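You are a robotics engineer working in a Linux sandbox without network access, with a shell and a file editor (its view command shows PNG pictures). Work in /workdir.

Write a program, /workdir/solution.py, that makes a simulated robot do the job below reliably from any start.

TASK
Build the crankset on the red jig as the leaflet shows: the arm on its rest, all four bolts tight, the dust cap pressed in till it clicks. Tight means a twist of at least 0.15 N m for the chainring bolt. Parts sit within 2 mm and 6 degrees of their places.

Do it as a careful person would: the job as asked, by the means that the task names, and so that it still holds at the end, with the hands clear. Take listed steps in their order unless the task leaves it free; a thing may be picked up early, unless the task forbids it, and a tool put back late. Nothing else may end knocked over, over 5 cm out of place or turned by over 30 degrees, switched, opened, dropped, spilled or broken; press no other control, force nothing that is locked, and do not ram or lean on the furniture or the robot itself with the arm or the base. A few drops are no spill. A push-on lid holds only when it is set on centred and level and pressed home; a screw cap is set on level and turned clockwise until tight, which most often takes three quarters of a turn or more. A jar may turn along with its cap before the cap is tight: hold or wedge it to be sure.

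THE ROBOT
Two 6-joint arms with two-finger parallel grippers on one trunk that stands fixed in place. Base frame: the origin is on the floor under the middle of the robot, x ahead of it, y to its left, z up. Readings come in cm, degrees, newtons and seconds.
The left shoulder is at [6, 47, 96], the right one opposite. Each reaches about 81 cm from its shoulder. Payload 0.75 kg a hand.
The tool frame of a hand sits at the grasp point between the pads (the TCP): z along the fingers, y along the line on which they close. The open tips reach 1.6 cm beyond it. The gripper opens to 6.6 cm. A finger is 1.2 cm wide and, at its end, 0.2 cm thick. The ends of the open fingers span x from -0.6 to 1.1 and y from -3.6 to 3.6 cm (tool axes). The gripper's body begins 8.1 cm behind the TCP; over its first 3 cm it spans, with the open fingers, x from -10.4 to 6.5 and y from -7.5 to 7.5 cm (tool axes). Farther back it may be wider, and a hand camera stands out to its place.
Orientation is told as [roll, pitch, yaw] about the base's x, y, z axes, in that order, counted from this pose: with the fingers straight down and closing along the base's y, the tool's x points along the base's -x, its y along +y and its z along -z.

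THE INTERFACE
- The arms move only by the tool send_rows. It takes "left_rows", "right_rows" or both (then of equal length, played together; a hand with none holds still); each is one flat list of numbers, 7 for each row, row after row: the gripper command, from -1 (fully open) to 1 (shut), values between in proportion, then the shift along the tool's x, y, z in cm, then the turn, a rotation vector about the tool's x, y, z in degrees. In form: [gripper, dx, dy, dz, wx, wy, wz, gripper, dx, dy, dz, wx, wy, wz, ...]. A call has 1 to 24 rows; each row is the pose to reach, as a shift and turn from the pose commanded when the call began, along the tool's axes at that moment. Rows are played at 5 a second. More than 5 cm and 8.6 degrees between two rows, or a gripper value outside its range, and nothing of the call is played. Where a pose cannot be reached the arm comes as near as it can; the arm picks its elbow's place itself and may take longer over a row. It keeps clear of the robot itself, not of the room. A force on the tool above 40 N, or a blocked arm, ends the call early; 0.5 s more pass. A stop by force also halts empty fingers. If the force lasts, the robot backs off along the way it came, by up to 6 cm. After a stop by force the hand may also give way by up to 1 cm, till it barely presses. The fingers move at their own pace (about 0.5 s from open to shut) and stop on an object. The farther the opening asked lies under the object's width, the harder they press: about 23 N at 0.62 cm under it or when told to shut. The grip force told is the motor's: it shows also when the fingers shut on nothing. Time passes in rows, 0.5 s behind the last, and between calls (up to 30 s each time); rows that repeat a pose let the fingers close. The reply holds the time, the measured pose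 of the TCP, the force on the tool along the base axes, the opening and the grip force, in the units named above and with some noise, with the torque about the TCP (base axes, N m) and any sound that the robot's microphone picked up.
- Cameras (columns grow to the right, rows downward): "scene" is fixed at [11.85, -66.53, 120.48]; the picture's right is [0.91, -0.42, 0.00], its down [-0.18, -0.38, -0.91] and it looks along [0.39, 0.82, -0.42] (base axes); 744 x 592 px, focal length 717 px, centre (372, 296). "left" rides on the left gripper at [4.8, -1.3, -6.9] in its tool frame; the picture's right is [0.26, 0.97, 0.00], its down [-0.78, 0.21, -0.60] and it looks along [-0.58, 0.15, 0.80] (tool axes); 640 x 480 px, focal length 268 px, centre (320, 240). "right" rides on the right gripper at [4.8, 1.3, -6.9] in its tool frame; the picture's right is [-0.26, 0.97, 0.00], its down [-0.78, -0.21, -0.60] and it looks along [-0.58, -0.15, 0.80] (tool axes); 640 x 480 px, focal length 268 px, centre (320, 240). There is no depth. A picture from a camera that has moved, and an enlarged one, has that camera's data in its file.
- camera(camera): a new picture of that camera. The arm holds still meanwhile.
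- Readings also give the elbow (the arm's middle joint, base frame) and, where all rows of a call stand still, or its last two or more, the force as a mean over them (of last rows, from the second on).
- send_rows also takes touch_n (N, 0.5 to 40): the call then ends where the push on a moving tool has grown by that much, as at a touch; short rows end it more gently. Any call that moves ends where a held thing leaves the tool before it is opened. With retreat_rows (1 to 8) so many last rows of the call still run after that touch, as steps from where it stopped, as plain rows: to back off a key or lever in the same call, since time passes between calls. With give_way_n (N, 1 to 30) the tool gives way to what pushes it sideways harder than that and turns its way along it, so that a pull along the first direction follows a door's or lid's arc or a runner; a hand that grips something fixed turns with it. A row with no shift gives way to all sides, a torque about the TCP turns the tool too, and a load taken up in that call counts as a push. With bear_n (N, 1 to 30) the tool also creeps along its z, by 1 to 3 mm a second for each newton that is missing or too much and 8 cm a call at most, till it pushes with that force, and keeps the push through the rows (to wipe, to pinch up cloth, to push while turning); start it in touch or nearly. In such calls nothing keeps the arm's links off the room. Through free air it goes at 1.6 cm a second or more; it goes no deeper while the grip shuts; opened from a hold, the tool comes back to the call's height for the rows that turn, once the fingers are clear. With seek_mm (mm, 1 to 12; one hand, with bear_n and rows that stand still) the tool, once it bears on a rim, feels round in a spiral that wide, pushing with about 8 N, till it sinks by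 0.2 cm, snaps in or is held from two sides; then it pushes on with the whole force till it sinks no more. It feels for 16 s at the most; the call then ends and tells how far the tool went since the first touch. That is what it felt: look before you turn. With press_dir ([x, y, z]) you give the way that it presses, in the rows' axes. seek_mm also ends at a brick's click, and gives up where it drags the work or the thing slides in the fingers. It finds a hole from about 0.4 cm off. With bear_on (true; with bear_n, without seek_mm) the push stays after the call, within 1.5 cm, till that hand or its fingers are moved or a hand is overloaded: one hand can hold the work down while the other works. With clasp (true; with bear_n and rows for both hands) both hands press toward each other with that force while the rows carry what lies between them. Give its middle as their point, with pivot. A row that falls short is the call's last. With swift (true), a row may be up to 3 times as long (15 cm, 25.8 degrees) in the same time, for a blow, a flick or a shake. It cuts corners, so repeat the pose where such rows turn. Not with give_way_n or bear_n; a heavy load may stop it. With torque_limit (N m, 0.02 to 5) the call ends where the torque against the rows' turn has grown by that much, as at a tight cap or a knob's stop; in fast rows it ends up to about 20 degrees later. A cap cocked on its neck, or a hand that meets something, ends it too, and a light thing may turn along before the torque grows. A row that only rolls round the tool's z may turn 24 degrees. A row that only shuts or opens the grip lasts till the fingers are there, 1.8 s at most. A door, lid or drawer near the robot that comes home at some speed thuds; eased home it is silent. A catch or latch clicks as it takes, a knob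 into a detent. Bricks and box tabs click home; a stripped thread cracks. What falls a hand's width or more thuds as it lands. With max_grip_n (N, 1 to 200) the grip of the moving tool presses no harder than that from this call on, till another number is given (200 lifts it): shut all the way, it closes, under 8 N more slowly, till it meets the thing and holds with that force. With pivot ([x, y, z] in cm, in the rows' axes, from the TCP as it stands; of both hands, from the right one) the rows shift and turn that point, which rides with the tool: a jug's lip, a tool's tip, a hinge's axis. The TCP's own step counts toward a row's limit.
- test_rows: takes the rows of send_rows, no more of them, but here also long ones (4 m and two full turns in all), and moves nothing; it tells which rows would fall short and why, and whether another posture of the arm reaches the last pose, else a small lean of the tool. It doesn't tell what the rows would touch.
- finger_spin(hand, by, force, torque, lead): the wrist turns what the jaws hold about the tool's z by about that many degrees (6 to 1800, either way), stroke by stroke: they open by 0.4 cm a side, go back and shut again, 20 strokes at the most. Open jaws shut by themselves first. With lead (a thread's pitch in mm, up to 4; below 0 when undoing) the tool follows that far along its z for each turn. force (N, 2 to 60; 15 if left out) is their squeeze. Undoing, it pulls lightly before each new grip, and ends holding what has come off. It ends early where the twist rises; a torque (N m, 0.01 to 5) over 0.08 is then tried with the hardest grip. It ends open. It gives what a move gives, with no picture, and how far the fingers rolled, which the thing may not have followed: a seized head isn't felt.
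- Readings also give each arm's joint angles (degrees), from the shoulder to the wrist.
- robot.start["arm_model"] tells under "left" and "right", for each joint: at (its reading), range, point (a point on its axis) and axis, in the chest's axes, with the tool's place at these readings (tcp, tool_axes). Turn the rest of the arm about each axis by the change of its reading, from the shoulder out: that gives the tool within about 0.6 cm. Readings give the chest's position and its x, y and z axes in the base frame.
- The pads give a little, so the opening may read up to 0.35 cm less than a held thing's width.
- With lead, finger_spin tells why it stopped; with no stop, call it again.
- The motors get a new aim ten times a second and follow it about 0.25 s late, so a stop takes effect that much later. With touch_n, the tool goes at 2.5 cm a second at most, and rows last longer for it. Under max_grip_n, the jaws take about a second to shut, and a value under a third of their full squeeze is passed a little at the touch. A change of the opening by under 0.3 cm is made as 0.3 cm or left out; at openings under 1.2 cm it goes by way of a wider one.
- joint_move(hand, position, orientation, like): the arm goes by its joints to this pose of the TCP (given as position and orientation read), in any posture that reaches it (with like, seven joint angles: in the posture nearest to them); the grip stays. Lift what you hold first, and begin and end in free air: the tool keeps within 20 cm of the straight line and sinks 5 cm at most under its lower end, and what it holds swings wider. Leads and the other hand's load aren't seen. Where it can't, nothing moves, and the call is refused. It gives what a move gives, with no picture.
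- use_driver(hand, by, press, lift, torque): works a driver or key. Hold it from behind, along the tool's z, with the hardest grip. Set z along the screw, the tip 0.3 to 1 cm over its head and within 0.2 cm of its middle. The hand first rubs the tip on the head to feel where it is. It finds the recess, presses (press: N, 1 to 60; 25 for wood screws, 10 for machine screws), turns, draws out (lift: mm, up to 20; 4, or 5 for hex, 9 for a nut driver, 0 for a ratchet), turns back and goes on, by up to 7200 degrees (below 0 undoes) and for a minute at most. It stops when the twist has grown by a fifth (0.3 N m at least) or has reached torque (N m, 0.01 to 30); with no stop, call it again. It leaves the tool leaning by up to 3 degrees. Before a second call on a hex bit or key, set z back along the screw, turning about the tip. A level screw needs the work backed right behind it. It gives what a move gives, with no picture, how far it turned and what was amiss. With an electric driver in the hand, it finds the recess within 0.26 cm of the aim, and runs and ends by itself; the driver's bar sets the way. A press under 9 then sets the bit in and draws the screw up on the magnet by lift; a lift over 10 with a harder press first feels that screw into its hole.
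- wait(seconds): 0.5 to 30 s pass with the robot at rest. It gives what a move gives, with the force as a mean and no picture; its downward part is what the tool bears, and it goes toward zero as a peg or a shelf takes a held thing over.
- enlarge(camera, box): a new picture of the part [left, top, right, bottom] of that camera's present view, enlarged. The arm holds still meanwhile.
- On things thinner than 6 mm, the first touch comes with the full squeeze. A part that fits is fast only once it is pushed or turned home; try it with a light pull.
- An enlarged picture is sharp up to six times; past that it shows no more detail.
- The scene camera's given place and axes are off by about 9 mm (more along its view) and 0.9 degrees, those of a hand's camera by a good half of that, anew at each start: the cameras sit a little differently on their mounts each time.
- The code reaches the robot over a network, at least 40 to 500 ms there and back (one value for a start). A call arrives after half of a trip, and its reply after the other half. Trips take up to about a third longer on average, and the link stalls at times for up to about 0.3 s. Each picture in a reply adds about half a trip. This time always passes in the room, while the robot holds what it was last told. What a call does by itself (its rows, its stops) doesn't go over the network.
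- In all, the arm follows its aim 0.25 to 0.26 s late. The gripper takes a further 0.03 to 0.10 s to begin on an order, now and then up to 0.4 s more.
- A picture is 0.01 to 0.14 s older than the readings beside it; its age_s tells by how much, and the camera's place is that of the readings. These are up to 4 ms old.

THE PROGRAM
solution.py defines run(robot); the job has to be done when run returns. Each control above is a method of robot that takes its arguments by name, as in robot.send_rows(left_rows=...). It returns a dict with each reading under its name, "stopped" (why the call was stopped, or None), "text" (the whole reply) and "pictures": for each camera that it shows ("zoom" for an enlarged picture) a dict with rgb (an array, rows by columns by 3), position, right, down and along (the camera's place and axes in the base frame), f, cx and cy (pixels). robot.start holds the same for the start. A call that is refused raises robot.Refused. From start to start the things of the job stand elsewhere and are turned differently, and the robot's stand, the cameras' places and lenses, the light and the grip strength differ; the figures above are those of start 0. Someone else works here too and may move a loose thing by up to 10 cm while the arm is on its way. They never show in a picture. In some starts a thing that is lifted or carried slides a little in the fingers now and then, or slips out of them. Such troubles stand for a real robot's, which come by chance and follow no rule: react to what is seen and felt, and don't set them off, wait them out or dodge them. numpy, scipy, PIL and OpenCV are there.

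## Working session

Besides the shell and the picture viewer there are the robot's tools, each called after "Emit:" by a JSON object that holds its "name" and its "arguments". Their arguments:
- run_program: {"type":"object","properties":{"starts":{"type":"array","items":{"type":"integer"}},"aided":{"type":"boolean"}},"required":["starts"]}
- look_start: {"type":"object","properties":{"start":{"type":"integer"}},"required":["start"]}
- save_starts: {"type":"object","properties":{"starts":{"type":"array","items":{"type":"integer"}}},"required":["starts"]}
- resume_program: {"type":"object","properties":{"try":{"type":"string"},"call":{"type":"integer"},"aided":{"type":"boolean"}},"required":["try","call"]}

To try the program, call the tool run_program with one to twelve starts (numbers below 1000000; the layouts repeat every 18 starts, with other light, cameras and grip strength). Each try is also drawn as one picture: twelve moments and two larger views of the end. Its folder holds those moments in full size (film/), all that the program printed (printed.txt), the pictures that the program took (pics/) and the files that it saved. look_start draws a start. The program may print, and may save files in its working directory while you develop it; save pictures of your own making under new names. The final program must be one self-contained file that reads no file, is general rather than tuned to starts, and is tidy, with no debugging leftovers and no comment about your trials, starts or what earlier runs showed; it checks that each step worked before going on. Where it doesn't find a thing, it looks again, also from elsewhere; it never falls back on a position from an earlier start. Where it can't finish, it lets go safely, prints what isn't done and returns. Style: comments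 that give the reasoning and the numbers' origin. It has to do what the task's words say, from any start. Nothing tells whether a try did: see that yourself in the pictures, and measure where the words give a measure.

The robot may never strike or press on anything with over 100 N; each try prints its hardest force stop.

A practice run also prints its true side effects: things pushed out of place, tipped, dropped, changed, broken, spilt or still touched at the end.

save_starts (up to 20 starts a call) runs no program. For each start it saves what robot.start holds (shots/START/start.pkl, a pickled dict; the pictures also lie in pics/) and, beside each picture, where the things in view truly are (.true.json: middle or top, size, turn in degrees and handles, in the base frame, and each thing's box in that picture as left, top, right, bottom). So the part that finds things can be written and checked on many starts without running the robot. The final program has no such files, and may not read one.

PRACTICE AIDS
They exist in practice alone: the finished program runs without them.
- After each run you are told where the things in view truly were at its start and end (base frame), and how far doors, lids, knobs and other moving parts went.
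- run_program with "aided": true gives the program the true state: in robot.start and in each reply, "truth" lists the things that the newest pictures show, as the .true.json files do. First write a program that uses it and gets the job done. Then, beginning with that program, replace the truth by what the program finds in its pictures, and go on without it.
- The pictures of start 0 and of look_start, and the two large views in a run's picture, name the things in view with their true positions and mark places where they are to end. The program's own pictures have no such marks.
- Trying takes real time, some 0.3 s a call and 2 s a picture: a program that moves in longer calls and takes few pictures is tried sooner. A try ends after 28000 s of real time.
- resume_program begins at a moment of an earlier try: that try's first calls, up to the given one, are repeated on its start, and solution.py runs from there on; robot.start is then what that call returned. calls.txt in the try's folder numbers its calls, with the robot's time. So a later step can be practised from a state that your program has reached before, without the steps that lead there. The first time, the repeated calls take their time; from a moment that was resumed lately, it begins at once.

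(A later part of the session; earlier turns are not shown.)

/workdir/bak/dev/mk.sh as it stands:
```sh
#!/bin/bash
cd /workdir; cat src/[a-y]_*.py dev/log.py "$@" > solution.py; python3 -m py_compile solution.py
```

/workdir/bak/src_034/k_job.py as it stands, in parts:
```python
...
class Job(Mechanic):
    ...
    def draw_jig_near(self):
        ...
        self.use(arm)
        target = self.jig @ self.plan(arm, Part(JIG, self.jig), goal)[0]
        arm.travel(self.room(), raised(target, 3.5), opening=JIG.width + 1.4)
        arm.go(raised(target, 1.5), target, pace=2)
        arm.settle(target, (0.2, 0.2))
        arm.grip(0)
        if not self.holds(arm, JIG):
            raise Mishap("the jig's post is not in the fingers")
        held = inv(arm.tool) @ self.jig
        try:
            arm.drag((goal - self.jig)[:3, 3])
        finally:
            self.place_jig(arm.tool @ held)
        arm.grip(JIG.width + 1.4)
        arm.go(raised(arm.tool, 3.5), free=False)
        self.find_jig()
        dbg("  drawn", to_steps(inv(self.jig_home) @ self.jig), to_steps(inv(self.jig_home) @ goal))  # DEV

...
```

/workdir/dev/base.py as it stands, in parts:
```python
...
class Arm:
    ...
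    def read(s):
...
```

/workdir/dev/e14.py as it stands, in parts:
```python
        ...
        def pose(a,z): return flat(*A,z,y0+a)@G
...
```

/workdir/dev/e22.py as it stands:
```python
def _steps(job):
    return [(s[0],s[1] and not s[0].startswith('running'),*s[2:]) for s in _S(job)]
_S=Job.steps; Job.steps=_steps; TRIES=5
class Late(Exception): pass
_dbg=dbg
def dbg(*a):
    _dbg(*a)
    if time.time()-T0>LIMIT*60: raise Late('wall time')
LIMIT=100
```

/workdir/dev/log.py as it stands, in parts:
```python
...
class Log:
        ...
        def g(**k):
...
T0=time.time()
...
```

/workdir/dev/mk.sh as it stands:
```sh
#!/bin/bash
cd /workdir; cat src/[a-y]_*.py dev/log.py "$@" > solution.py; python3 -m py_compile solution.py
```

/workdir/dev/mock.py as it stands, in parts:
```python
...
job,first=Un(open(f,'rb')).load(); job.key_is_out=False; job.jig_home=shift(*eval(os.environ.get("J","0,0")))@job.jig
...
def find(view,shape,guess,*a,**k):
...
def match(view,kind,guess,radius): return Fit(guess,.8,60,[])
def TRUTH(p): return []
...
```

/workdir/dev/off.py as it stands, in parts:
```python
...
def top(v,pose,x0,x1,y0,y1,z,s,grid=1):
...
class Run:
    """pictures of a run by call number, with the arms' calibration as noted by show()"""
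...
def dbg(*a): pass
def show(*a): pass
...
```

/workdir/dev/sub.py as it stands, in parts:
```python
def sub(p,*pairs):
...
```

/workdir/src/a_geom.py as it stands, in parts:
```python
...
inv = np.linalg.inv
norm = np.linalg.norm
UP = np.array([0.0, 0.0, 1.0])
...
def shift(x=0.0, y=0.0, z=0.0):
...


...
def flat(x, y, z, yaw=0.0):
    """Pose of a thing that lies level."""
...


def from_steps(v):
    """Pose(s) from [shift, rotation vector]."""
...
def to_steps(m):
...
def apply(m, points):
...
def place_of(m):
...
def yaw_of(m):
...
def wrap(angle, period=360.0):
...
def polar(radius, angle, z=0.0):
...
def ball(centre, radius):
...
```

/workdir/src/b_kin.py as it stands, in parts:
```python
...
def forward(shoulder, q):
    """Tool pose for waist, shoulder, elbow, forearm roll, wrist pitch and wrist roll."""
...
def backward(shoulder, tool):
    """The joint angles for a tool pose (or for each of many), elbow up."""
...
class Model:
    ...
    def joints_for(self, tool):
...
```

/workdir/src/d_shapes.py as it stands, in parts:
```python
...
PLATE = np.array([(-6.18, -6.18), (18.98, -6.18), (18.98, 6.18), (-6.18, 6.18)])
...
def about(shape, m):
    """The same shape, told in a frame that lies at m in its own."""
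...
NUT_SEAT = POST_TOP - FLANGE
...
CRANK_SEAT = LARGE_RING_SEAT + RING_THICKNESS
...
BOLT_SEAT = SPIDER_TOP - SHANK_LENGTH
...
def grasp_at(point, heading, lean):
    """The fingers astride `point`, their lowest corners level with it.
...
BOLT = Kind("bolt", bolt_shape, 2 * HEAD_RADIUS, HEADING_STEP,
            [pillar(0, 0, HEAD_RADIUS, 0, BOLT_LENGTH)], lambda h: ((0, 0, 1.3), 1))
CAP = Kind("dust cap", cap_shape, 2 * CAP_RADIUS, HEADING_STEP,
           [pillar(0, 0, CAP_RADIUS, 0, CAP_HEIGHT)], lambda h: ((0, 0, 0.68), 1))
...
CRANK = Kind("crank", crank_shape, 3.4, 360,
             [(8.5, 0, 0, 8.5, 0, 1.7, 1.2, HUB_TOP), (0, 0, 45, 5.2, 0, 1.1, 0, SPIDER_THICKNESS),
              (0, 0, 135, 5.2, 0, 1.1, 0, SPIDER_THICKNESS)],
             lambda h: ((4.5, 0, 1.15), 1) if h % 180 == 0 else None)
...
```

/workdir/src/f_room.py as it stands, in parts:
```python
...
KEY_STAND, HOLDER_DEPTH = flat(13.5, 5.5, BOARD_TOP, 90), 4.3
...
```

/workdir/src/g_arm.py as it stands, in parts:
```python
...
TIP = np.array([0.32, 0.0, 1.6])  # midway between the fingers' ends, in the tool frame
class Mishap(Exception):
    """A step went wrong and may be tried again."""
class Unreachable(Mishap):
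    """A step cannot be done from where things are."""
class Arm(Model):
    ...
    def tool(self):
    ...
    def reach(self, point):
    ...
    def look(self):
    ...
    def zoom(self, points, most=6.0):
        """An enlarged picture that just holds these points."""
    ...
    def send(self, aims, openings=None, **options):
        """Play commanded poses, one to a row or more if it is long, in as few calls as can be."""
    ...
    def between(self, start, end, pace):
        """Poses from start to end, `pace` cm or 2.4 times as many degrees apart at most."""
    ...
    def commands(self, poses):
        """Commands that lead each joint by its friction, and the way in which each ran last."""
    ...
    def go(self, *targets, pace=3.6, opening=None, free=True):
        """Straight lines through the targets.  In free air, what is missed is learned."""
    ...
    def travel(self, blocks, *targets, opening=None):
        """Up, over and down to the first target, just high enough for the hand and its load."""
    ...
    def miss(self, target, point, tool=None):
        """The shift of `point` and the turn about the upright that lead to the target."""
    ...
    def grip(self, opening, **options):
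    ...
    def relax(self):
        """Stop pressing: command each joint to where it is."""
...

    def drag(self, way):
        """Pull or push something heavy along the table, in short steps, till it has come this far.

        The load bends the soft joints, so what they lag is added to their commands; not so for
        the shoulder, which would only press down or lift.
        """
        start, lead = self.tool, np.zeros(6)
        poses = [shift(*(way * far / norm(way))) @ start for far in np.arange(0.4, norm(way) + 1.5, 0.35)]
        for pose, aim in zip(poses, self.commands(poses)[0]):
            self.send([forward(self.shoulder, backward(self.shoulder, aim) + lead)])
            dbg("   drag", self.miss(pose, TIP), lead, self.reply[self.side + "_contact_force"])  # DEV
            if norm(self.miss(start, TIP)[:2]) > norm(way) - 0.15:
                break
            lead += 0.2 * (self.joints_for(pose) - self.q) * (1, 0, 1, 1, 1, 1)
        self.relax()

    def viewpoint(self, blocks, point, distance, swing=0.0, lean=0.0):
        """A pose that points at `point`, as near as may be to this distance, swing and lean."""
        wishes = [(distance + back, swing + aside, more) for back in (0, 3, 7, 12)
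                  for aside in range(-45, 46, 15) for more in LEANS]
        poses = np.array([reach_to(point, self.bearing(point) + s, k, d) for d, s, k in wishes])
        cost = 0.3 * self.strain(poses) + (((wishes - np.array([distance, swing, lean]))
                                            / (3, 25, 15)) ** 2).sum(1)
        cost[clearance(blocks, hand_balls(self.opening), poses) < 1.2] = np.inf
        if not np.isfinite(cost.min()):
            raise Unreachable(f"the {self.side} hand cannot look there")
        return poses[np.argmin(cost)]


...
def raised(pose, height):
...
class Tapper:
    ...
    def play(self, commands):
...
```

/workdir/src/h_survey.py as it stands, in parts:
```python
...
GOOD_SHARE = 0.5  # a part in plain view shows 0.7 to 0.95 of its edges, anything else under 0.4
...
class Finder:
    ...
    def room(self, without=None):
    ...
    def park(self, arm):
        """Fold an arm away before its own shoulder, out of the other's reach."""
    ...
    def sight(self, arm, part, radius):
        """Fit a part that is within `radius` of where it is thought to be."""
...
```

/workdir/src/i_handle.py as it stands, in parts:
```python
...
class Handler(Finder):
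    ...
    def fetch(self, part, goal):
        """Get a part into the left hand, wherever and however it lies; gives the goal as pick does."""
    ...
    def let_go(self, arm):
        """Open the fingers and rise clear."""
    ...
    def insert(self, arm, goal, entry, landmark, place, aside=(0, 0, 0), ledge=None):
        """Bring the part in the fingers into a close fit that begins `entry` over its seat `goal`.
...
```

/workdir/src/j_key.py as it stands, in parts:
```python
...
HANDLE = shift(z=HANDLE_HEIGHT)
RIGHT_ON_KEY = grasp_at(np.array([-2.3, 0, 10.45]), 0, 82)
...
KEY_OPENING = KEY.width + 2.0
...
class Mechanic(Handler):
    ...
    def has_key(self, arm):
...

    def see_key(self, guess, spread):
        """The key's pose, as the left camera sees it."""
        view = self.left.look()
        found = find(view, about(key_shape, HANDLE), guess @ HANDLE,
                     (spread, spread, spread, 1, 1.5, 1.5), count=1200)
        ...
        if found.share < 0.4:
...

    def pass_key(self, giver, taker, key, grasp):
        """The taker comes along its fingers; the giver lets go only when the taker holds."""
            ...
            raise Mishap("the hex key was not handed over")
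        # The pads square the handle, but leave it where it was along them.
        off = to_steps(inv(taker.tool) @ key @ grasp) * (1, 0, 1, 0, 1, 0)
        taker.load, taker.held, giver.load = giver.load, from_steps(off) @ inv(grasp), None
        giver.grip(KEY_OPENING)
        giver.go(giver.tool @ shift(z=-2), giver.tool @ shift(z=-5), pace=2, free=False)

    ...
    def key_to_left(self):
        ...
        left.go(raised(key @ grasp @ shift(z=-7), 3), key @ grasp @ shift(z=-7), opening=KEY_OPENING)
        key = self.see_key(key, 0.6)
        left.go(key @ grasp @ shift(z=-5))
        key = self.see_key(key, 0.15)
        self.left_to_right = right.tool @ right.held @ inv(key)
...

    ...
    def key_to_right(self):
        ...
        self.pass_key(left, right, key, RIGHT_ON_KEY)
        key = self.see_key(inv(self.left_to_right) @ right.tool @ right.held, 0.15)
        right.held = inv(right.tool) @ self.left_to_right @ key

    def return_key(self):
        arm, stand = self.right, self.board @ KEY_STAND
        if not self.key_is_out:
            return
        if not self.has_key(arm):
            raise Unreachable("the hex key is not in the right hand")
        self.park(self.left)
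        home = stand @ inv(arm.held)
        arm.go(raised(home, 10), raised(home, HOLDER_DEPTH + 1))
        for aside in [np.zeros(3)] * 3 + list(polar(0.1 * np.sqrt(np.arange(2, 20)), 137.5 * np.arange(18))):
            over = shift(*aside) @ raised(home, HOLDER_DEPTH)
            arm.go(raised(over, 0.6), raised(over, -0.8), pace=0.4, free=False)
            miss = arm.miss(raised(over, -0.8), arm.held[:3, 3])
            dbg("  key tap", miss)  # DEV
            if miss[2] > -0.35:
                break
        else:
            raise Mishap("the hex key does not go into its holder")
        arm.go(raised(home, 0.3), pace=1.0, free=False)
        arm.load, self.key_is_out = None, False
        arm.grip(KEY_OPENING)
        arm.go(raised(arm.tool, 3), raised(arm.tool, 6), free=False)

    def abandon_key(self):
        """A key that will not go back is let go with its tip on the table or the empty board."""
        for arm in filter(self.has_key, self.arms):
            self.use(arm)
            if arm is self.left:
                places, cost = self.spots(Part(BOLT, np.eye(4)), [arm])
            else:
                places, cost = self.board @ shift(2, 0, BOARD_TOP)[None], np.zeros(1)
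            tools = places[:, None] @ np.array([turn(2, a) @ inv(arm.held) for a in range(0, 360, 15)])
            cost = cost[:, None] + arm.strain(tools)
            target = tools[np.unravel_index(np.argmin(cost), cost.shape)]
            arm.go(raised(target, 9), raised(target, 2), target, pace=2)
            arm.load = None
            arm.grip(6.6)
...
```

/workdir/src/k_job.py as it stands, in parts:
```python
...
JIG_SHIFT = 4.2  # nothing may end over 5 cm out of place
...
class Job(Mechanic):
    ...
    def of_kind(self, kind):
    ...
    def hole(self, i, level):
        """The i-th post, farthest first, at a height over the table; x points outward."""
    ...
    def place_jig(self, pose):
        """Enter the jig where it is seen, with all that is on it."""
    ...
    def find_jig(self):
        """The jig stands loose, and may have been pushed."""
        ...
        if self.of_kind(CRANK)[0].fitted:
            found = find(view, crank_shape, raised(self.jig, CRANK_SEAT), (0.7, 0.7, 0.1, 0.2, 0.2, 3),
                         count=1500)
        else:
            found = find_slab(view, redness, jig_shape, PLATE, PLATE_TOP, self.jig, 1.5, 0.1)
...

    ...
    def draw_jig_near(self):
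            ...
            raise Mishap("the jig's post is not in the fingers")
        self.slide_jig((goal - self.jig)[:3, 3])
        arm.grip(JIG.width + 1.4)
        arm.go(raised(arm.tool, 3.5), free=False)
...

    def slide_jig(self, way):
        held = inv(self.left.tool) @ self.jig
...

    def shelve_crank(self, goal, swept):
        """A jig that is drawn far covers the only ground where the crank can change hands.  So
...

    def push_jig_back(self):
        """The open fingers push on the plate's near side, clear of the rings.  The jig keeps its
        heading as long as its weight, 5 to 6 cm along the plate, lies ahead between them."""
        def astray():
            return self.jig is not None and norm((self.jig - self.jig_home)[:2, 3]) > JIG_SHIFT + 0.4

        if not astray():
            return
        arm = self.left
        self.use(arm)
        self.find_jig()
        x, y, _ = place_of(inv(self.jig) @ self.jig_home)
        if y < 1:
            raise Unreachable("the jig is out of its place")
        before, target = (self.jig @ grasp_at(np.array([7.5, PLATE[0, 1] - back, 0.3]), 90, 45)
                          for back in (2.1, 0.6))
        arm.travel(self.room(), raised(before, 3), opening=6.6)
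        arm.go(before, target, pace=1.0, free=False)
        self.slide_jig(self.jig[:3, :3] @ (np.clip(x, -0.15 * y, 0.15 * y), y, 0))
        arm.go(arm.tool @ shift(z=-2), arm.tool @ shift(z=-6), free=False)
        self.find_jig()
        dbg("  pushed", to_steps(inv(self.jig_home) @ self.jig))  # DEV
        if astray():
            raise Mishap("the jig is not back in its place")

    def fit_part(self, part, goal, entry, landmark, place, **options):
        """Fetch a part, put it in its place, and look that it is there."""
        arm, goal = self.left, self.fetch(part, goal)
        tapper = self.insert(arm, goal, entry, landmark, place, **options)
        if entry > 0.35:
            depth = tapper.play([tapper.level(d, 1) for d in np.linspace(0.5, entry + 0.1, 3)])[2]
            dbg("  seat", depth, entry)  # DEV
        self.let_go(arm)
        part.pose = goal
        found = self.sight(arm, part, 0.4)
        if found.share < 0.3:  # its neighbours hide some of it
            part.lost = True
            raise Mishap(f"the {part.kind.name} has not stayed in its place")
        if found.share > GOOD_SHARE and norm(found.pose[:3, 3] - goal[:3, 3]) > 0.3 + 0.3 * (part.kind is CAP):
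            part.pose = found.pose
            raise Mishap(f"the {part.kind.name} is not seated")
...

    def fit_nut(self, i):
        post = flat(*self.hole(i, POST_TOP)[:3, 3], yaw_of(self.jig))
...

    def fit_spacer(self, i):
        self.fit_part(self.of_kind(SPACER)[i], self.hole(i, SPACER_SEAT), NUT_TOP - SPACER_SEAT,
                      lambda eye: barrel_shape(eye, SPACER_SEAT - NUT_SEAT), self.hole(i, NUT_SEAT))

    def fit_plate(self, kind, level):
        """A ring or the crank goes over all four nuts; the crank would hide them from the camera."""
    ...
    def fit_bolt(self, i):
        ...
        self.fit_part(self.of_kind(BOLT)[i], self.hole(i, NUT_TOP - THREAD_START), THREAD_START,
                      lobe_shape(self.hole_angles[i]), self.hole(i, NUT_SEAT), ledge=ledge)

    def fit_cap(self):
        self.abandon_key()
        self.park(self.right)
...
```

```bash
cd /workdir; cat > /tmp/ed.py <<'E'
exec(open('dev/sub.py').read())
between('src/g_arm.py','    def drag(self, way):','    def viewpoint(','''    def sink(self, depth):
        """Lower the hand by the shoulder alone, so that it does not creep sideways once it is
        stopped; gives how far it has sunk."""
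        command, level = backward(self.shoulder, self.aim), self.tool[2, 3]
        command[1] += np.degrees(depth / self.reach(self.tool[:3, 3]))
        self.send([forward(self.shoulder, command)])
        return level - self.tool[2, 3]

    def drag(self, way):
        """Pull or push something heavy along the table, in short steps, till it has come this far.

        The load bends the soft joints, so what they lag is added to their commands; not so for
        the shoulder, which would only press down or lift.  A hand that lags far waits for that.
        """
        start, lead, length = self.tool, np.zeros(6), norm(way)
        poses = [shift(*(way * far / length)) @ start for far in np.arange(0.4, length + 1.5, 0.35)]
        aims, i = self.commands(poses)[0], 0
        for _ in range(len(poses) + 20):
            self.send([forward(self.shoulder, backward(self.shoulder, aims[i]) + lead)])
            dbg("   drag", i, self.miss(poses[i], TIP), lead, self.reply[self.side + "_contact_force"])  # DEV
            if -self.miss(start, TIP)[:3] @ way / length > length - 0.15:
                break
            lead += (self.joints_for(poses[i]) - self.q) * (0.4, 0, 0.2, 0.2, 0.2, 0.2)
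            i = min(i + (norm(self.miss(poses[i], TIP)[:2]) < 1.0), len(poses) - 1)
        self.relax()

''')
sub('src/k_job.py','''        self.slide_jig((goal - self.jig)[:3, 3])
''','''        held = inv(arm.tool) @ self.jig
        try:
            arm.drag((goal - self.jig)[:3, 3])
        finally:
            self.place_jig(arm.tool @ held)
''')
between('src/k_job.py','    def slide_jig(self, way):','    def shelve_crank(','')
between('src/k_job.py','    def push_jig_back(self):','    def fit_nut(','''    def push_jig_back(self):
        """The loaded jig takes over 20 N, more than the soft waist gives.  So it is walked: a push
        near one end of the plate's side takes little over half of that."""
        def astray():
            marks = np.array([(0, 0, 0), (*PLATE.mean(0), 0)])
            gaps = norm(apply(self.jig, marks) - apply(self.jig_home, marks), axis=1)
            return gaps.max() > JIG_SHIFT + 0.4

        if self.jig is None or not astray():
            return
        self.find_jig()
        for _ in range(9):
            if not astray():
                return
            if place_of(inv(self.jig) @ self.jig_home)[1] < 1:
                break
            # Turned by over 14 degrees, or the other way, a corner would meet the ring board.
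            turned = wrap(yaw_of(self.jig) - yaw_of(self.jig_home))
            self.swing_jig(*((-4.5, 10.7, -14 - turned) if turned > -7 else (13.0, -1.6, -turned)))
        if astray():
            raise Unreachable("the jig is not back in its place")

    def swing_jig(self, x, pivot, angle):
        """Shut fingers push on the plate's near side at x; friction leaves it a pivot farther along."""
        arm, normal = self.left, self.jig[:3, 1]
        before, target = (self.jig @ grasp_at(np.array([x, PLATE[0, 1] - back, 0.55]), 70, 50)
                          for back in (1.9, 0.5))
        arm.travel(self.room(), raised(before, 3), opening=0.0)
        arm.go(before, pace=1.5)
        arm.go(target, pace=1.0, free=False)
        try:
            arm.drag(normal * np.radians(angle) * (x - pivot))
        finally:
            angle = np.degrees(-arm.miss(target, TIP)[:3] @ normal / (x - pivot))
            self.place_jig(self.jig @ flat(pivot, 0, 0, angle) @ shift(-pivot))
        back = shift(*(-1.5 * normal)) @ arm.tool
        arm.go(back, back @ shift(z=-5), free=False)
        self.find_jig()
        dbg("  swung", angle, to_steps(inv(self.jig_home) @ self.jig))  # DEV

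    def fit_part(self, part, goal, entry, landmark, place, drop=0.15, **options):
        """Fetch a part, put it in its place, and look that it is there.  It drops the last bit,
        since fingers that press on a ring outside the posts would tip it off the nuts."""
        arm, goal = self.left, self.fetch(part, goal)
        tapper = self.insert(arm, goal, entry, landmark, place, **options)
        if entry - drop > 0.45:
            depth = tapper.play([tapper.level(d, 1) for d in np.linspace(0.5, entry - drop, 3)])[2]
            dbg("  seat", depth, entry)  # DEV
        self.let_go(arm)
        part.pose = goal
        found = self.sight(arm, part, 0.4)
        if found.share < 0.3:  # its neighbours hide some of it
            part.lost = True
            raise Mishap(f"the {part.kind.name} has not stayed in its place")
        if found.share > GOOD_SHARE and norm(found.pose[:3, 3] - goal[:3, 3]) > 0.3 + 0.3 * (part.kind is CAP):
            part.pose = found.pose
            raise Mishap(f"the {part.kind.name} is not seated")
        part.fitted = True

''')
sub('src/k_job.py','''self.hole(i, NUT_SEAT))

    def fit_plate''','''self.hole(i, NUT_SEAT),
                      drop=0.5)

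    def fit_plate''')
sub('src/k_job.py','''            found = find(view, crank_shape, raised(self.jig, CRANK_SEAT), (0.7, 0.7, 0.1, 0.2, 0.2, 3),
                         count=1500)
''','''            guess = raised(self.jig, CRANK_SEAT)
            found = find(view, crank_shape, guess, (0.7, 0.7, 0.1, 0.2, 0.2, 3), count=1500)
            if found.share < 0.35:
                found = match(view, CRANK, guess, 5)
''')
between('src/j_key.py','    def see_key(self, guess, spread):','    def pass_key(','''    def see_key(self, arm, guess, spread):
        """The key's pose, as this arm's camera sees it."""
        view = arm.look()
        found = find(view, about(key_shape, HANDLE), guess @ HANDLE,
                     (spread, spread, spread, 1, 1.5, 1.5), count=1200)
        show("key", view, (key_shape, found.pose @ inv(HANDLE)))  # DEV
        dbg("  key", found.share, to_steps(inv(guess @ HANDLE) @ found.pose))  # DEV
        if found.share < 0.4:
            raise Mishap("the hex key is not to be seen")
        return found.pose @ inv(HANDLE)

    def hold_key(self, arm, key, grasp):
        """The pads square the handle, but leave it where it is along them."""
        off = to_steps(inv(arm.tool) @ key @ grasp) * (1, 0, 1, 0, 1, 0)
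        arm.held = from_steps(off) @ inv(grasp)

''')
sub('src/j_key.py','''        # The pads square the handle, but leave it where it was along them.
        off = to_steps(inv(taker.tool) @ key @ grasp) * (1, 0, 1, 0, 1, 0)
        taker.load, taker.held, giver.load = giver.load, from_steps(off) @ inv(grasp), None
''','''        self.hold_key(taker, key, grasp)
        taker.load, giver.load = giver.load, None
''','key = self.see_key(key, 0.6)','key = self.see_key(left, key, 0.6)','key = self.see_key(key, 0.15)','key = self.see_key(left, key, 0.15)',
'''        key = self.see_key(inv(self.left_to_right) @ right.tool @ right.held, 0.15)
        right.held = inv(right.tool) @ self.left_to_right @ key
''','''        key = self.see_key(left, inv(self.left_to_right) @ right.tool @ right.held, 0.15)
        self.hold_key(right, self.left_to_right @ key, RIGHT_ON_KEY)
''')
between('src/j_key.py','    def return_key(self):','    def abandon_key(','''    def return_key(self):
        """The hand hides the holder from its camera, so the tip feels for the hole, in a spiral
        that stays on the holder's top.  Any but the lightest touch would swing it in the fingers."""
        arm = self.right
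        if not self.key_is_out:
            return
        if not self.has_key(arm):
            raise Unreachable("the hex key is not in the right hand")
        self.park(self.left)
        stand, level = self.board @ KEY_STAND, HOLDER_DEPTH + 0.6
        home = stand @ inv(arm.held)

        def height():
            return -arm.miss(home, arm.held[:3, 3])[2]

        arm.go(raised(home, 10), raised(home, level + 1))
        for aside in polar(0.15 * np.sqrt(np.arange(20)), 137.5 * np.arange(20)):
            over = shift(*aside) @ raised(home, level)
            arm.go(raised(over, 0.6), over, pace=0.4)
            dbg("  key over", aside, arm.miss(over, arm.held[:3, 3]))  # DEV
            show("holder", arm.zoom(ball(apply(stand, HOLDER_DEPTH * UP), 2)), (key_shape, arm.tool @ arm.held))  # DEV
            while height() > HOLDER_DEPTH - 0.7 and arm.sink(0.35) > 0.15:
                dbg("    sunk", height(), arm.miss(over, arm.held[:3, 3]))  # DEV
            dbg("  key tap", height(), TRUTH(apply(stand, 6 * UP)))  # DEV
            if height() <= HOLDER_DEPTH - 0.7:
                break
            level = height() + 0.3
        else:
            raise Mishap("the hex key does not go into its holder")
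        arm.go(shift(*aside) @ raised(home, 0.3), pace=1.0, free=False)
        arm.load, self.key_is_out = None, False
        arm.grip(KEY_OPENING)
        arm.go(raised(arm.tool, 3), raised(arm.tool, 6), free=False)
        self.see_key(arm, stand, 0.4)

''')
E
python3 /tmp/ed.py; cat dev/sub.py; sed -n '/^def polar/,/^$/p;/^def wrap/,/^$/p;/^def flat/,/^$/p' src/a_geom.py; cat > /tmp/t3.py <<'E'
exec(open('/workdir/dev/off.py').read())
R=Run('035_start8')
for c in (597,616,637,664):
    v=R.view(c); g=[n for n in R.shows if n[2]==597][0][7][0]; g=flat(*g[:3,3],yaw_of(g))
    for e in ((0,0,0),(2,-2,10),(-3,1,-12)):
        t=time.time(); f=match(v,CRANK,g@flat(e[0],e[1],0,e[2]),5); print(c,e,round(f.share,2),to_steps(inv(g)@f.pose),round(time.time()-t,1))
E
python3 /tmp/t3.py
```

```text
def sub(p,*pairs):
    p='/workdir/'+p; s=open(p).read()
    for a,b in zip(pairs[::2],pairs[1::2]):
        assert a in s,a
        s=s.replace(a,b)
    open(p,'w').write(s)
def between(p,a,b,new):
    p='/workdir/'+p; s=open(p).read(); i=s.index(a); j=s.index(b,i) if b else len(s); open(p,'w').write(s[:i]+new+s[j:])
def flat(x, y, z, yaw=0.0):
    """Pose of a thing that lies level."""
    return shift(x, y, z) @ turn(2, yaw)

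def wrap(angle, period=360.0):
    return (angle + period / 2) % period - period / 2

def polar(radius, angle, z=0.0):
    a = np.radians(angle)
    return np.stack(np.broadcast_arrays(radius * np.cos(a), radius * np.sin(a), z), -1)

597 (0, 0, 0) 0.54 [ 0.    0.01 -0.01 -0.12  0.53  0.11] 3.1
597 (2, -2, 10) 0.54 [ 0.01  0.01 -0.01 -0.14  0.62  0.15] 3.0
597 (-3, 1, -12) 0.54 [ 0.01  0.03 -0.05 -0.15  0.8   0.23] 3.1
616 (0, 0, 0) 0.58 [ 0.01  0.12 -0.08  0.02  0.57  0.42] 3.4
616 (2, -2, 10) 0.57 [ 0.01  0.11 -0.07  0.01  0.5   0.38] 3.5
616 (-3, 1, -12) 0.56 [-0.    0.11 -0.07 -0.    0.59  0.42] 3.7
637 (0, 0, 0) 0.55 [-0.01  0.21 -0.03 -0.33  0.44  0.68] 4.3
637 (2, -2, 10) 0.57 [-0.01  0.22 -0.05 -0.25  0.47  0.7 ] 4.6
637 (-3, 1, -12) 0.54 [-0.01  0.2  -0.02 -0.34  0.4   0.66] 4.3
664 (0, 0, 0) 0.62 [-0.05  0.27 -0.04 -0.26  0.25  0.68] 6.2
664 (2, -2, 10) 0.64 [-0.04  0.23  0.02 -0.39  0.52  0.87] 6.3
664 (-3, 1, -12) 0.64 [-0.07  0.29 -0.05 -0.41  0.08  0.52] 6.9
```

```bash
cd /workdir; J=9,-4 timeout 500 python3 dev/mock.py 034_start9 23 2>&1 | tail -8 | cut -c1-200; cat > dev/e24.py <<'E'
def ORDER(job,steps,first):
    yield 0
    x,y=job.jig_home[:2,3]
    if x>61:
        yield from (1,2,3,33)
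    else:
        b=job.of_kind(BOLT)[0]; b.fitted=True; b.pose=job.hole(0,BOLT_SEAT)
        for k in range(3):
            if time.time()-T0<8*60: yield from (23,24,29,30)
LIMIT=14
E
dev/mk.sh dev/main.py dev/e22.py dev/e24.py
```

```text
[56 83]      crown in view 68 of 68
Bolt 3 is tight: the wrist reads 0.31 N m.
[56 83] == handing the hex key back
[64 94] == putting the hex key away
[76 111] == dust cap
[89 130] == pressing the dust cap in
[99 143] == pushing the jig back
end 173 218.69999999999808
```

Emit:
{"name": "run_program", "arguments": {"starts": [8,10,15,9], "aided": true}}

```text
start 8: the program ran to its end; ended at 463 s after 273 calls; force stops 0; side effects: crk jig was pushed out of place; picture: runs/036_start8/film.png
truly, at the start (base frame, cm): small chainring middle [64.2, 31.3, 77.0], turned -87.0 degrees; large chainring middle [63.2, 49.6, 77.0], turned -87.0 degrees; crank middle [62.1, -22.7, 77.8], turned -90.0 degrees; chainring spacer middle [53.9, -24.5, 76.9], turned -90.0 degrees; sleeve nut middle [44.7, -25.7, 74.8], turned 95.0 degrees; chainring spacer middle [53.9, -28.5, 76.9], turned -90.0 degrees; sleeve nut middle [59.6, -43.6, 74.8], turned -26.0 degrees; chainring spacer middle [53.9, -32.5, 76.9], turned -90.0 degrees; sleeve nut middle [69.6, -23.7, 74.8], turned 44.0 degrees; chainring spacer middle [53.9, -36.5, 76.9], turned -90.0 degrees; dust cap middle [48.1, 0.1, 74.6], turned 60.0 degrees; chainring bolt middle [49.7, -12.5, 76.9], turned -90.0 degrees; chainring bolt middle [49.7, -16.5, 76.9], turned -90.0 degrees; chainring bolt middle [53.9, -12.5, 76.9], turned -90.0 degrees; chainring bolt middle [53.9, -16.5, 76.9], turned -90.0 degrees; crank board middle [57.5, -26.5, 77.1],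 turned -90.0 degrees
truly, at the end (base frame, cm): small chainring middle [64.2, 31.3, 77.0], turned -87.0 degrees; large chainring middle [63.2, 49.6, 77.0], turned -87.0 degrees; crank middle [51.4, 64.3, 75.2], turned 5.0 degrees; sleeve nut middle [44.5, -7.1, 74.8], turned 30.0 degrees; chainring spacer middle [53.9, -24.5, 76.9], turned -90.0 degrees; sleeve nut middle [44.7, -25.7, 74.8], turned 95.0 degrees; chainring spacer middle [53.9, -28.5, 76.9], turned -90.0 degrees; sleeve nut middle [59.6, -43.6, 74.8], turned -26.0 degrees; chainring spacer middle [53.9, -32.5, 76.9], turned -90.0 degrees; sleeve nut middle [69.6, -23.7, 74.8], turned 44.0 degrees; chainring spacer middle [53.9, -36.5, 76.9], turned -90.0 degrees; dust cap middle [48.6, 27.2, 74.6], turned 120.0 degrees; chainring bolt middle [49.7, -12.5, 76.9], turned -90.0 degrees; chainring bolt middle [49.7, -16.5, 76.9], turned -90.0 degrees; chainring bolt middle [53.9, -12.5, 76.9], turned -90.0 degrees; chainring bolt middle [53.9, -16.5, 76.9], turned -90.0 degrees
Trying again: the left hand has not arrived.
Trying again: the left hand has not arrived.
Trying again: the left hand has not arrived.
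Trying again: the left hand has not arrived.
SKIP pushing the jig back the left hand has not arrived
DONE
Trying again: the left hand has not arrived.
~~~~~~^^^^^^^^^^^^^^^^^^^^^^^^^^^^^^^^^^^^^
  File "solution.py", line 1257, in go
    raise Mishap(f"the {self.side} hand has not arrived")
<run_path>.Mishap: the left hand has not arrived

During handling of the above exception, another exception occurred:

Traceback (most recent call last):
  File "solution.py", line 2804, in run
    job.withdraw(); dbg('END')
    ~~~~~~~~~~~~^^
  File "solution.py", line 2739, in withdraw
    self.persist(action)
    ~~~~~~~~~~~~^^^^^^^^
  File "solution.py", line 2729, in persist
    dbg("MISHAP", mishap, "" if isinstance(mishap, Mishap) else traceback.format_exc()[-900:])  # DEV
    ~~~^^^^^^^^^^^^^^^^^^^^^^^^^^^^^^^^^^^^^^^^^^^^^^^^^^^^^^^^^^^^^^^^^^^^^^^^^^^^^^^^^^^^^^^
  File "solution.py", line 2816, in dbg
    if time.time()-T0>LIMIT*60: raise Late('wall time')
                                ^^^^^^^^^^^^^^^^^^^^^^^
<run_path>.Late: wall time

start 10: the program ran to its end; ended at 231 s after 144 calls; force stops 0; side effects: none; picture: runs/036_start10/film.png
truly, at the start (base frame, cm): small chainring middle [46.5, 26.9, 77.0], turned -88.0 degrees; large chainring middle [45.8, 45.3, 77.0], turned -88.0 degrees; crank middle [49.8, -30.0, 77.8], turned -89.0 degrees; sleeve nut middle [38.1, -13.2, 74.8], turned -62.0 degrees; chainring spacer middle [41.6, -31.9, 76.9], turned -89.0 degrees; sleeve nut middle [33.8, -22.6, 74.8], turned 139.0 degrees; chainring spacer middle [41.7, -35.9, 76.9], turned -89.0 degrees; sleeve nut middle [35.6, -38.2, 76.5], turned -78.0 degrees; chainring spacer middle [41.8, -39.9, 76.9], turned -89.0 degrees; sleeve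 nut middle [33.5, -9.9, 74.8], turned -22.0 degrees; chainring spacer middle [41.9, -43.9, 76.9], turned -89.0 degrees; dust cap middle [38.0, -7.1, 74.6], turned 103.0 degrees; chainring bolt middle [37.2, -20.0, 76.9], turned -89.0 degrees; chainring bolt middle [37.3, -24.0, 76.9], turned -89.0 degrees; chainring bolt middle [41.4, -19.9, 76.9], turned -89.0 degrees; chainring bolt middle [41.5, -23.9, 76.9], turned -89.0 degrees
truly, at the end (base frame, cm): small chainring middle [46.5, 26.9, 77.0], turned -88.0 degrees; large chainring middle [45.8, 45.3, 77.0], turned -88.0 degrees; crank middle [49.8, -30.0, 77.8], turned -89.0 degrees; sleeve nut middle [38.1, -13.2, 74.8], turned -62.0 degrees; chainring spacer middle [41.6, -31.9, 76.9], turned -89.0 degrees; sleeve nut middle [33.8, -22.6, 74.8], turned 139.0 degrees; chainring spacer middle [41.7, -35.9, 76.9], turned -89.0 degrees; sleeve nut middle [35.6, -38.2, 76.5], turned -78.0 degrees; chainring spacer middle [41.8, -39.9, 76.9], turned -89.0 degrees; sleeve nut middle [33.5, -9.9, 74.8], turned -22.0 degrees; chainring spacer middle [41.9, -43.9, 76.9], turned -89.0 degrees; dust cap middle [38.0, -7.1, 74.6], turned 103.0 degrees; chainring bolt middle [37.2, -20.0, 76.9], turned -89.0 degrees; chainring bolt middle [37.3, -24.0, 76.9], turned -89.0 degrees; chainring bolt middle [41.4, -19.9, 76.9], turned -89.0 degrees; chainring bolt middle [41.5, -23.9, 76.9], turned -89.0 degrees
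DONE

start 15: the program ran to its end; ended at 378 s after 301 calls; force stops 0; side effects: crk key is still touched; picture: runs/036_start15/film.png
truly, at the start (base frame, cm): small chainring middle [53.3, 43.0, 77.0], turned -83.0 degrees; large chainring middle [50.9, 61.3, 77.0], turned -83.0 degrees; crank middle [57.1, -12.7, 77.8], turned -90.0 degrees; sleeve nut middle [45.8, 14.5, 74.8], turned -20.0 degrees; chainring spacer middle [48.9, -14.5, 76.9], turned -90.0 degrees; sleeve nut middle [52.5, -34.3, 74.8], turned -179.0 degrees; chainring spacer middle [48.9, -18.5, 76.9], turned -90.0 degrees; sleeve nut middle [42.3, -36.1, 74.8], turned -161.0 degrees; chainring spacer middle [48.9, -22.5, 76.9], turned -90.0 degrees; sleeve nut middle [44.6, -16.4, 76.5], turned 124.0 degrees; chainring spacer middle [48.9, -26.5, 76.9], turned -90.0 degrees; dust cap middle [39.7, -15.3, 74.6], turned 128.0 degrees; chainring bolt middle [44.7, -2.5, 76.9], turned -90.0 degrees; chainring bolt middle [44.7, -6.5, 76.9], turned -90.0 degrees; chainring bolt middle [48.9, -2.5, 76.9], turned -90.0 degrees; chainring bolt middle [48.9, -6.5, 76.9], turned -90.0 degrees
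truly, at the end (base frame, cm): small chainring middle [53.3, 43.0, 77.0], turned -83.0 degrees; large chainring middle [50.9, 61.3, 77.0], turned -83.0 degrees; crank middle [57.1, -12.7, 77.8], turned -90.0 degrees; sleeve nut middle [45.8, 14.5, 74.8], turned -20.0 degrees; chainring spacer middle [48.9, -14.5, 76.9], turned -90.0 degrees; sleeve nut middle [52.5, -34.3, 74.8], turned -179.0 degrees; chainring spacer middle [48.9, -18.5, 76.9], turned -90.0 degrees; sleeve nut middle [42.3, -36.1, 74.8], turned -161.0 degrees; chainring spacer middle [48.9, -22.5, 76.9], turned -90.0 degrees; sleeve nut middle [44.6, -16.4, 76.5], turned 124.0 degrees; chainring spacer middle [48.9, -26.5, 76.9], turned -90.0 degrees; dust cap middle [39.7, -15.3, 74.6], turned 128.0 degrees; chainring bolt middle [44.7, -2.5, 76.9], turned -90.0 degrees; chainring bolt middle [44.7, -6.5, 76.9], turned -90.0 degrees; chainring bolt middle [48.9, -2.5, 76.9], turned -90.0 degrees; chainring bolt middle [48.9, -6.5, 76.9], turned -90.0 degrees
Trying again: the hex key does not go into its holder.
Trying again: the hex key does not go into its holder.
Trying again: the hex key does not go into its holder.
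Traceback (most recent call last):
  File "solution.py", line 2798, in run
    try: job.persist(*steps[i][2:])
         ~~~~~~~~~~~^^^^^^^^^^^^^^^
  File "solution.py", line 2726, in persist
    return step(*arguments)
  File "solution.py", line 2207, in return_key
    dbg("  key over", aside, arm.miss(over, arm.held[:3, 3]))  # DEV
    ~~~^^^^^^^^^^^^^^^^^^^^^^^^^^^^^^^^^^^^^^^^^^^^^^^^^^^^^^
  File "solution.py", line 2816, in dbg
    if time.time()-T0>LIMIT*60: raise Late('wall time')
                                ^^^^^^^^^^^^^^^^^^^^^^^
<run_path>.Late: wall time

start 9: the program ran to its end; ended at 290 s after 216 calls; force stops 0; side effects: none; picture: runs/036_start9/film.png
truly, at the start (base frame, cm): small chainring middle [43.7, 32.6, 77.0], turned -84.0 degrees; large chainring middle [41.8, 50.9, 77.0], turned -84.0 degrees; crank middle [47.1, -22.8, 77.8], turned -90.0 degrees; sleeve nut middle [30.9, -16.7, 74.8], turned -10.0 degrees; chainring spacer middle [38.9, -24.5, 76.9], turned -90.0 degrees; sleeve nut middle [56.5, -8.4, 74.8], turned -8.0 degrees; chainring spacer middle [38.9, -28.5, 76.9], turned -90.0 degrees; sleeve nut middle [34.8, -28.5, 76.5], turned 69.0 degrees; chainring spacer middle [38.9, -32.5, 76.9], turned -90.0 degrees; sleeve nut middle [29.7, -41.6, 74.8], turned 43.0 degrees; chainring spacer middle [38.9, -36.5, 76.9], turned -90.0 degrees; dust cap middle [37.0, -7.3, 74.6], turned -45.0 degrees; chainring bolt middle [34.7, -12.5, 76.9], turned -90.0 degrees; chainring bolt middle [34.7, -16.5, 76.9], turned -90.0 degrees; chainring bolt middle [38.9, -12.5, 76.9], turned -90.0 degrees; chainring bolt middle [38.9, -16.5, 76.9], turned -90.0 degrees
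truly, at the end (base frame, cm): small chainring middle [43.7, 32.6, 77.0], turned -84.0 degrees; large chainring middle [41.8, 50.9, 77.0], turned -84.0 degrees; crank middle [47.1, -22.8, 77.8], turned -90.0 degrees; sleeve nut middle [30.9, -16.7, 74.8], turned -10.0 degrees; chainring spacer middle [38.9, -24.5, 76.9], turned -90.0 degrees; sleeve nut middle [56.5, -8.4, 74.8], turned -8.0 degrees; chainring spacer middle [38.9, -28.5, 76.9], turned -90.0 degrees; sleeve nut middle [34.8, -28.5, 76.5], turned 69.0 degrees; chainring spacer middle [38.9, -32.5, 76.9], turned -90.0 degrees; sleeve nut middle [29.7, -41.6, 74.8], turned 43.0 degrees; chainring spacer middle [38.9, -36.5, 76.9], turned -90.0 degrees; dust cap middle [37.0, -7.3, 74.6], turned -45.0 degrees; chainring bolt middle [34.7, -12.5, 76.9], turned -90.0 degrees; chainring bolt middle [34.7, -16.5, 76.9], turned -90.0 degrees; chainring bolt middle [38.9, -12.5, 76.9], turned -90.0 degrees; chainring bolt middle [38.9, -16.5, 76.9], turned -90.0 degrees
Trying again: the hex key does not go into its holder.
DONE
```

```bash
cd /workdir; sed -n '/== 33/,$p' runs/036_start8/dbg.txt | cut -c1-140 | awk '!/drag/ || NR%3==0' | head -60; for k in 15 9 10; do echo "--- $k"; grep -v "sunk\|key over" runs/036_start$k/dbg.txt | sed -n '5,$p' | cut -c1-120 | awk '!/key tap/ || c++<5 || c%9==0' | head -44; done
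```

```text
[150 288 9m] == 33 pushing the jig back
[152 290 9m]   jig 0.934 [-0.01 -0.01  0.01  0.    0.01 -0.01]
[156 298 9m]    drag 0 [ 0.04  0.15 -0.    0.28] [0. 0. 0. 0. 0. 0.] [-12.6, 7.6, 12.0]
[159 301 9m]    drag 3 [ 0.36  0.52 -0.02  0.95] [ 0.57  0.    0.02  0.15  0.01 -0.25] [-6.8, 2.3, 4.1]
[162 305 9m]    drag 5 [0.81 1.29 0.02 2.05] [ 1.73  0.   -0.1  -0.28 -0.   -0.05] [-19.0, 5.3, 11.2]
[165 308 9m]    drag 5 [0.72 1.17 0.01 1.54] [ 3.55  0.   -0.02 -0.55 -0.19  0.  ] [-18.4, -2.5, 9.9]
[168 311 9m]    drag 7 [ 0.2   0.06  0.03 -0.03] [ 4.27  0.    0.07 -0.35 -0.35 -0.27] [-26.0, 4.1, 16.4]
[171 315 9m]    drag 10 [-0.   -0.31  0.05 -0.53] [ 3.98  0.   -0.08 -0.2  -0.47 -0.28] [-21.9, 2.7, 12.2]
[174 318 10m]    drag 13 [ 0.02 -0.25  0.05 -0.22] [ 3.65  0.   -0.2   0.04 -0.51 -0.48] [-21.9, 4.8, 12.8]
[179 325 10m]   jig 0.834 [-0.27  0.38 -0.01  0.11 -0.01  7.29]
[179 325 10m]   swung -16.951 [-3.36 -6.99  0.    0.    0.   -3.27]
[185 336 10m]    drag 2 [0.48 0.38 0.01 0.98] [ 0.17  0.    0.01  0.01 -0.   -0.09] [-21.8, 10.3, 15.6]
[188 339 10m]    drag 3 [0.85 1.3  0.02 2.13] [ 1.56  0.   -0.12 -0.29 -0.18 -0.13] [-18.9, 2.3, 10.9]
[191 342 10m]    drag 4 [ 0.09 -0.26  0.02 -0.19] [ 2.92  0.   -0.12 -0.64 -0.38 -0.07] [-23.3, 6.7, 13.7]
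[194 345 10m]    drag 7 [ 0.11 -0.16  0.02 -0.33] [ 2.65  0.   -0.3  -0.71 -0.51  0.03] [-24.3, 6.7, 12.4]
[197 350 11m] MISHAP the left hand has not arrived 
[203 361 11m] MISHAP the left hand has not arrived 
[209 372 11m] MISHAP the left hand has not arrived 
[216 384 12m]   jig 0.835 [-0.09  0.1  -0.02  0.06 -0.03  4.19]
[218 386 12m]   jig 0.841 [ 0.02 -0.04 -0.01 -0.03  0.05  0.  ]
[222 393 12m]    drag 0 [0.19 0.08 0.09 0.2 ] [0. 0. 0. 0. 0. 0.] [-9.3, 9.0, 5.4]
[225 397 12m]    drag 2 [0.99 0.87 0.2  1.26] [ 0.78  0.   -0.08  0.27 -0.01 -0.36] [-14.8, 8.8, 9.4]
[228 400 12m]    drag 2 [0.96 0.98 0.22 1.3 ] [ 2.11  0.   -0.03  0.41 -0.26 -0.54] [-12.8, 2.9, 7.6]
[231 403 12m]    drag 2 [0.94 1.04 0.22 1.62] [ 3.48  0.    0.13  0.67 -0.5  -0.78] [-15.8, 1.5, 8.1]
[234 407 12m]    drag 2 [0.49 0.47 0.21 0.83] [ 4.7   0.    0.21  0.07 -0.75 -0.24] [-17.9, 2.5, 10.4]
[237 410 13m]    drag 5 [0.5  0.17 0.24 0.54] [ 5.45  0.    0.03  0.25 -0.81 -0.44] [-23.4, 5.3, 12.3]
[242 417 13m]   jig 0.871 [ 0.09  0.5  -0.01  0.05 -0.01 -3.47]
[242 417 13m]   swung 8.105 [-3.07 -4.49  0.    0.    0.   -3.69]
[243 420 13m] MISHAP the left hand has not arrived 
[250 429 13m]   jig 0.832 [ 0.01 -0.04 -0.01  0.01  0.01 -0.02]
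[252 431 13m]   jig 0.832 [ 0.    0.01 -0.    0.01  0.02  0.02]
[253 435 13m] MISHAP the left hand has not arrived 
[253 435 13m] SKIP the left hand has not arrived
[260 444 13m]   jig 0.801 [-0.02  0.03 -0.01 -0.01  0.01 -0.01]
[262 446 14m]   jig 0.827 [-0.   -0.02 -0.01 -0.01  0.02  0.  ]
[263 449 14m] MISHAP the left hand has not arrived 
[270 457 14m]   jig 0.838 [ 0.01 -0.    0.01  0.01  0.    0.02]
[272 459 14m]   jig 0.83 [-0.02 -0.01  0.    0.02 -0.04 -0.02]
[273 463 14m] MISHAP the left hand has not arrived 
--- 15
[21 39 1m] == 23 taking the hex key
[26 53 1m]   key gripped [-0.09  0.03  0.32  0.13] 1.7
[27 56 1m]   key reach 63.526 26.036
[30 65 2m]   key 0.895 [ 0.16 -0.45 -0.11 -0.5   0.77  0.36]
[32 67 2m]   key 0.866 [ 0.01 -0.01 -0.01  0.03  0.07 -0.03]
[34 71 2m]   passed [-0.23  0.03 -0.24 -0.11  0.05  0.09] 1.7
[37 76 2m] == 29 handing the hex key back
[39 77 2m]   load 0.802 [ 0.1   0.02  0.05 -0.   -0.14  0.41]
[42 83 2m]   passed [-0.1   0.06 -0.07 -0.09 -0.18  0.14] 1.7
[45 86 2m]   key 0.865 [ 0.01  0.07  0.05  0.04 -0.08  0.48]
[45 86 2m] == 30 putting the hex key away
[52 100 3m]   key tap 4.163 []
[56 105 3m]   key tap 4.257 []
[60 109 3m]   key tap 4.266 []
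[64 113 3m]   key tap 4.263 []
[68 118 3m]   key tap 4.273 []
[83 134 4m]   key tap 4.276 []
[120 175 6m]   key tap 4.282 []
[129 185 6m] MISHAP the hex key does not go into its holder 
[162 222 8m]   key tap 4.311 []
[196 260 9m]   key tap 4.44 []
[209 275 10m] MISHAP the hex key does not go into its holder 
[235 303 11m]   key tap 4.428 []
[272 344 13m]   key tap 4.347 []
[297 372 14m] MISHAP the hex key does not go into its holder 
--- 9
[21 36 1m] == 23 taking the hex key
[26 48 1m]   key gripped [-0.06 -0.12  0.28 -0.34] 1.73
[27 52 1m]   key reach 60.819 33.23
[30 60 2m]   key 0.811 [ 0.07  0.17 -0.01 -0.68  0.85 -0.89]
[32 62 2m]   key 0.786 [ 0.01  0.01 -0.04  0.03  0.06 -0.12]
[34 66 2m]   passed [-0.16  0.08 -0.28 -0.35 -0.13 -0.04] 1.7
[37 71 2m] == 29 handing the hex key back
[39 72 2m]   load 0.62 [ 0.08  0.02  0.01 -0.47 -0.16 -0.44]
[39 72 2m]   load 0.641 [ 0.07  0.01  0.01 -0.59 -0.16 -0.61]
[42 78 2m]   passed [-0.2  -0.   -0.14  0.05 -0.01  0.09] 1.73
[45 81 2m]   key 0.792 [ 0.01 -0.17  0.17 -0.32 -0.01 -0.26]
[45 81 2m] == 30 putting the hex key away
[51 94 3m]   key tap 4.424 []
[57 100 3m]   key tap 3.412 []
[61 105 3m]   key 0.931 [-0.5  -0.07  0.24 -0.04  0.44 -1.89]
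[61 105 3m] == 23 taking the hex key
[64 111 3m]   key gripped [-0.13 -0.1  -0.07 -0.14] 1.73
[65 114 3m]   key reach 60.819 33.23
[68 123 3m]   key 0.905 [-0.02  0.11 -0.22 -0.58  0.64 -0.59]
[70 124 3m]   key 0.796 [ 0.03  0.02  0.04  0.08  0.07 -0.02]
[72 128 4m]   passed [-0.04  0.05 -0.1  -0.21 -0.17 -0.27] 1.7
[75 134 4m] == 29 handing the hex key back
[77 134 4m]   load 0.576 [ 0.05  0.03 -0.13 -0.04  0.08 -0.12]
[77 134 4m]   load 0.648 [ 0.1   0.   -0.17 -0.27 -0.25 -0.28]
[80 140 4m]   passed [-0.14  0.05 -0.06 -0.2  -0.33  0.01] 1.73
[83 144 4m]   key 0.823 [ 0.07 -0.08 -0.01 -0.29  0.28  0.11]
[83 144 4m] == 30 putting the hex key away
[89 156 5m]   key tap 4.526 []
[93 160 5m]   key tap 4.57 []
[97 164 5m]   key tap 4.573 []
[113 180 6m]   key tap 4.63 []
[148 216 7m]   key tap 4.715 []
[164 232 8m] MISHAP the hex key does not go into its holder 
[187 256 9m]   key tap 4.796 []
[214 284 10m]   key 0.909 [-0.17  0.28  0.   -0.1   7.85  2.64]
[216 290 10m] END
--- 10
[21 35 1m] == 23 taking the hex key
[26 47 1m]   key gripped [-0.09  0.14  0.34  0.26] 1.73
[27 51 1m]   key reach 67.175 15.097
[30 60 2m]   key 0.949 [ 0.26 -0.21  0.23  1.2   0.36  1.83]
[32 61 2m]   key 0.94 [ 0.05 -0.01  0.01  0.07  0.01 -0.13]
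[34 64 2m]   passed [-0.14  0.09 -0.24 -0.11 -0.05  0.2 ] 1.73
[37 69 2m] == 29 handing the hex key back
[39 70 2m]   load 0.798 [ 0.07  0.02 -0.01 -0.5  -0.19 -0.27]
[42 76 2m]   passed [-0.26  0.14 -0.03  0.07 -0.37  0.21] 1.73
[45 79 2m]   key 0.959 [-0.01  0.18  0.06 -0.04 -0.14 -0.63]
[45 79 2m] == 30 putting the hex key away
[53 93 3m]   key tap 3.662 []
[56 96 3m]   key tap 4.29 []
[59 99 3m]   key tap 4.393 []
[65 104 3m]   key tap 3.569 []
[69 109 3m]   key 0.842 [-0.47 -0.01  0.19  0.11  0.59  0.74]
[69 109 3m] == 23 taking the hex key
[72 114 3m]   key gripped [-0.06 -0.25  0.07 -0.55] 1.73
[73 118 3m]   key reach 67.175 15.097
[76 126 4m]   key 0.938 [ 0.46  0.01  0.26  0.27  1.46 -1.38]
[78 128 4m]   key 0.93 [ 0.04  0.    0.    0.06  0.11 -0.19]
[80 132 4m]   passed [-0.03  0.08 -0.06 -0.05  0.07 -0.06] 1.73
[83 136 4m] == 29 handing the hex key back
[85 137 4m]   load 0.785 [ 0.05  0.02  0.01 -0.41 -0.1  -0.62]
[88 142 4m]   passed [-0.1  -0.2  -0.12  0.18 -0.28  0.28] 1.73
[91 146 4m]   key 0.908 [ 0.07 -0.29  0.02  0.02 -0.03 -0.14]
[91 146 4m] == 30 putting the hex key away
[100 161 5m]   key tap 3.484 []
[104 166 5m]   key 0.8 [-0.44 -0.02  0.22  0.06  0.69  0.91]
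[104 166 5m] == 23 taking the hex key
[107 171 5m]   key gripped [-0.1   0.16 -0.16  0.24] 1.76
[108 174 5m]   key reach 67.175 15.097
[111 183 6m]   key 0.926 [ 0.5  -0.2   0.27  1.04  1.93  2.2 ]
[113 184 6m]   key 0.96 [ 0.06 -0.02  0.01  0.04  0.13  0.03]
[115 188 6m]   passed [-0.13  0.03  0.02 -0.08 -0.1  -0.19] 1.73
[118 193 6m] == 29 handing the hex key back
[120 194 6m]   load 0.817 [ 0.07  0.02  0.   -0.33 -0.05 -0.58]
[123 199 6m]   passed [-0.13  0.13  0.03 -0.32 -0.16 -0.28] 1.73
[126 202 6m]   key 0.888 [ 0.02  0.26  0.04 -0.46 -0.15 -0.27]
[126 202 6m] == 30 putting the hex key away
[142 225 7m]   key 0.867 [-0.48  0.09  0.24  0.04  1.32  1.77]
[144 231 7m] END
```

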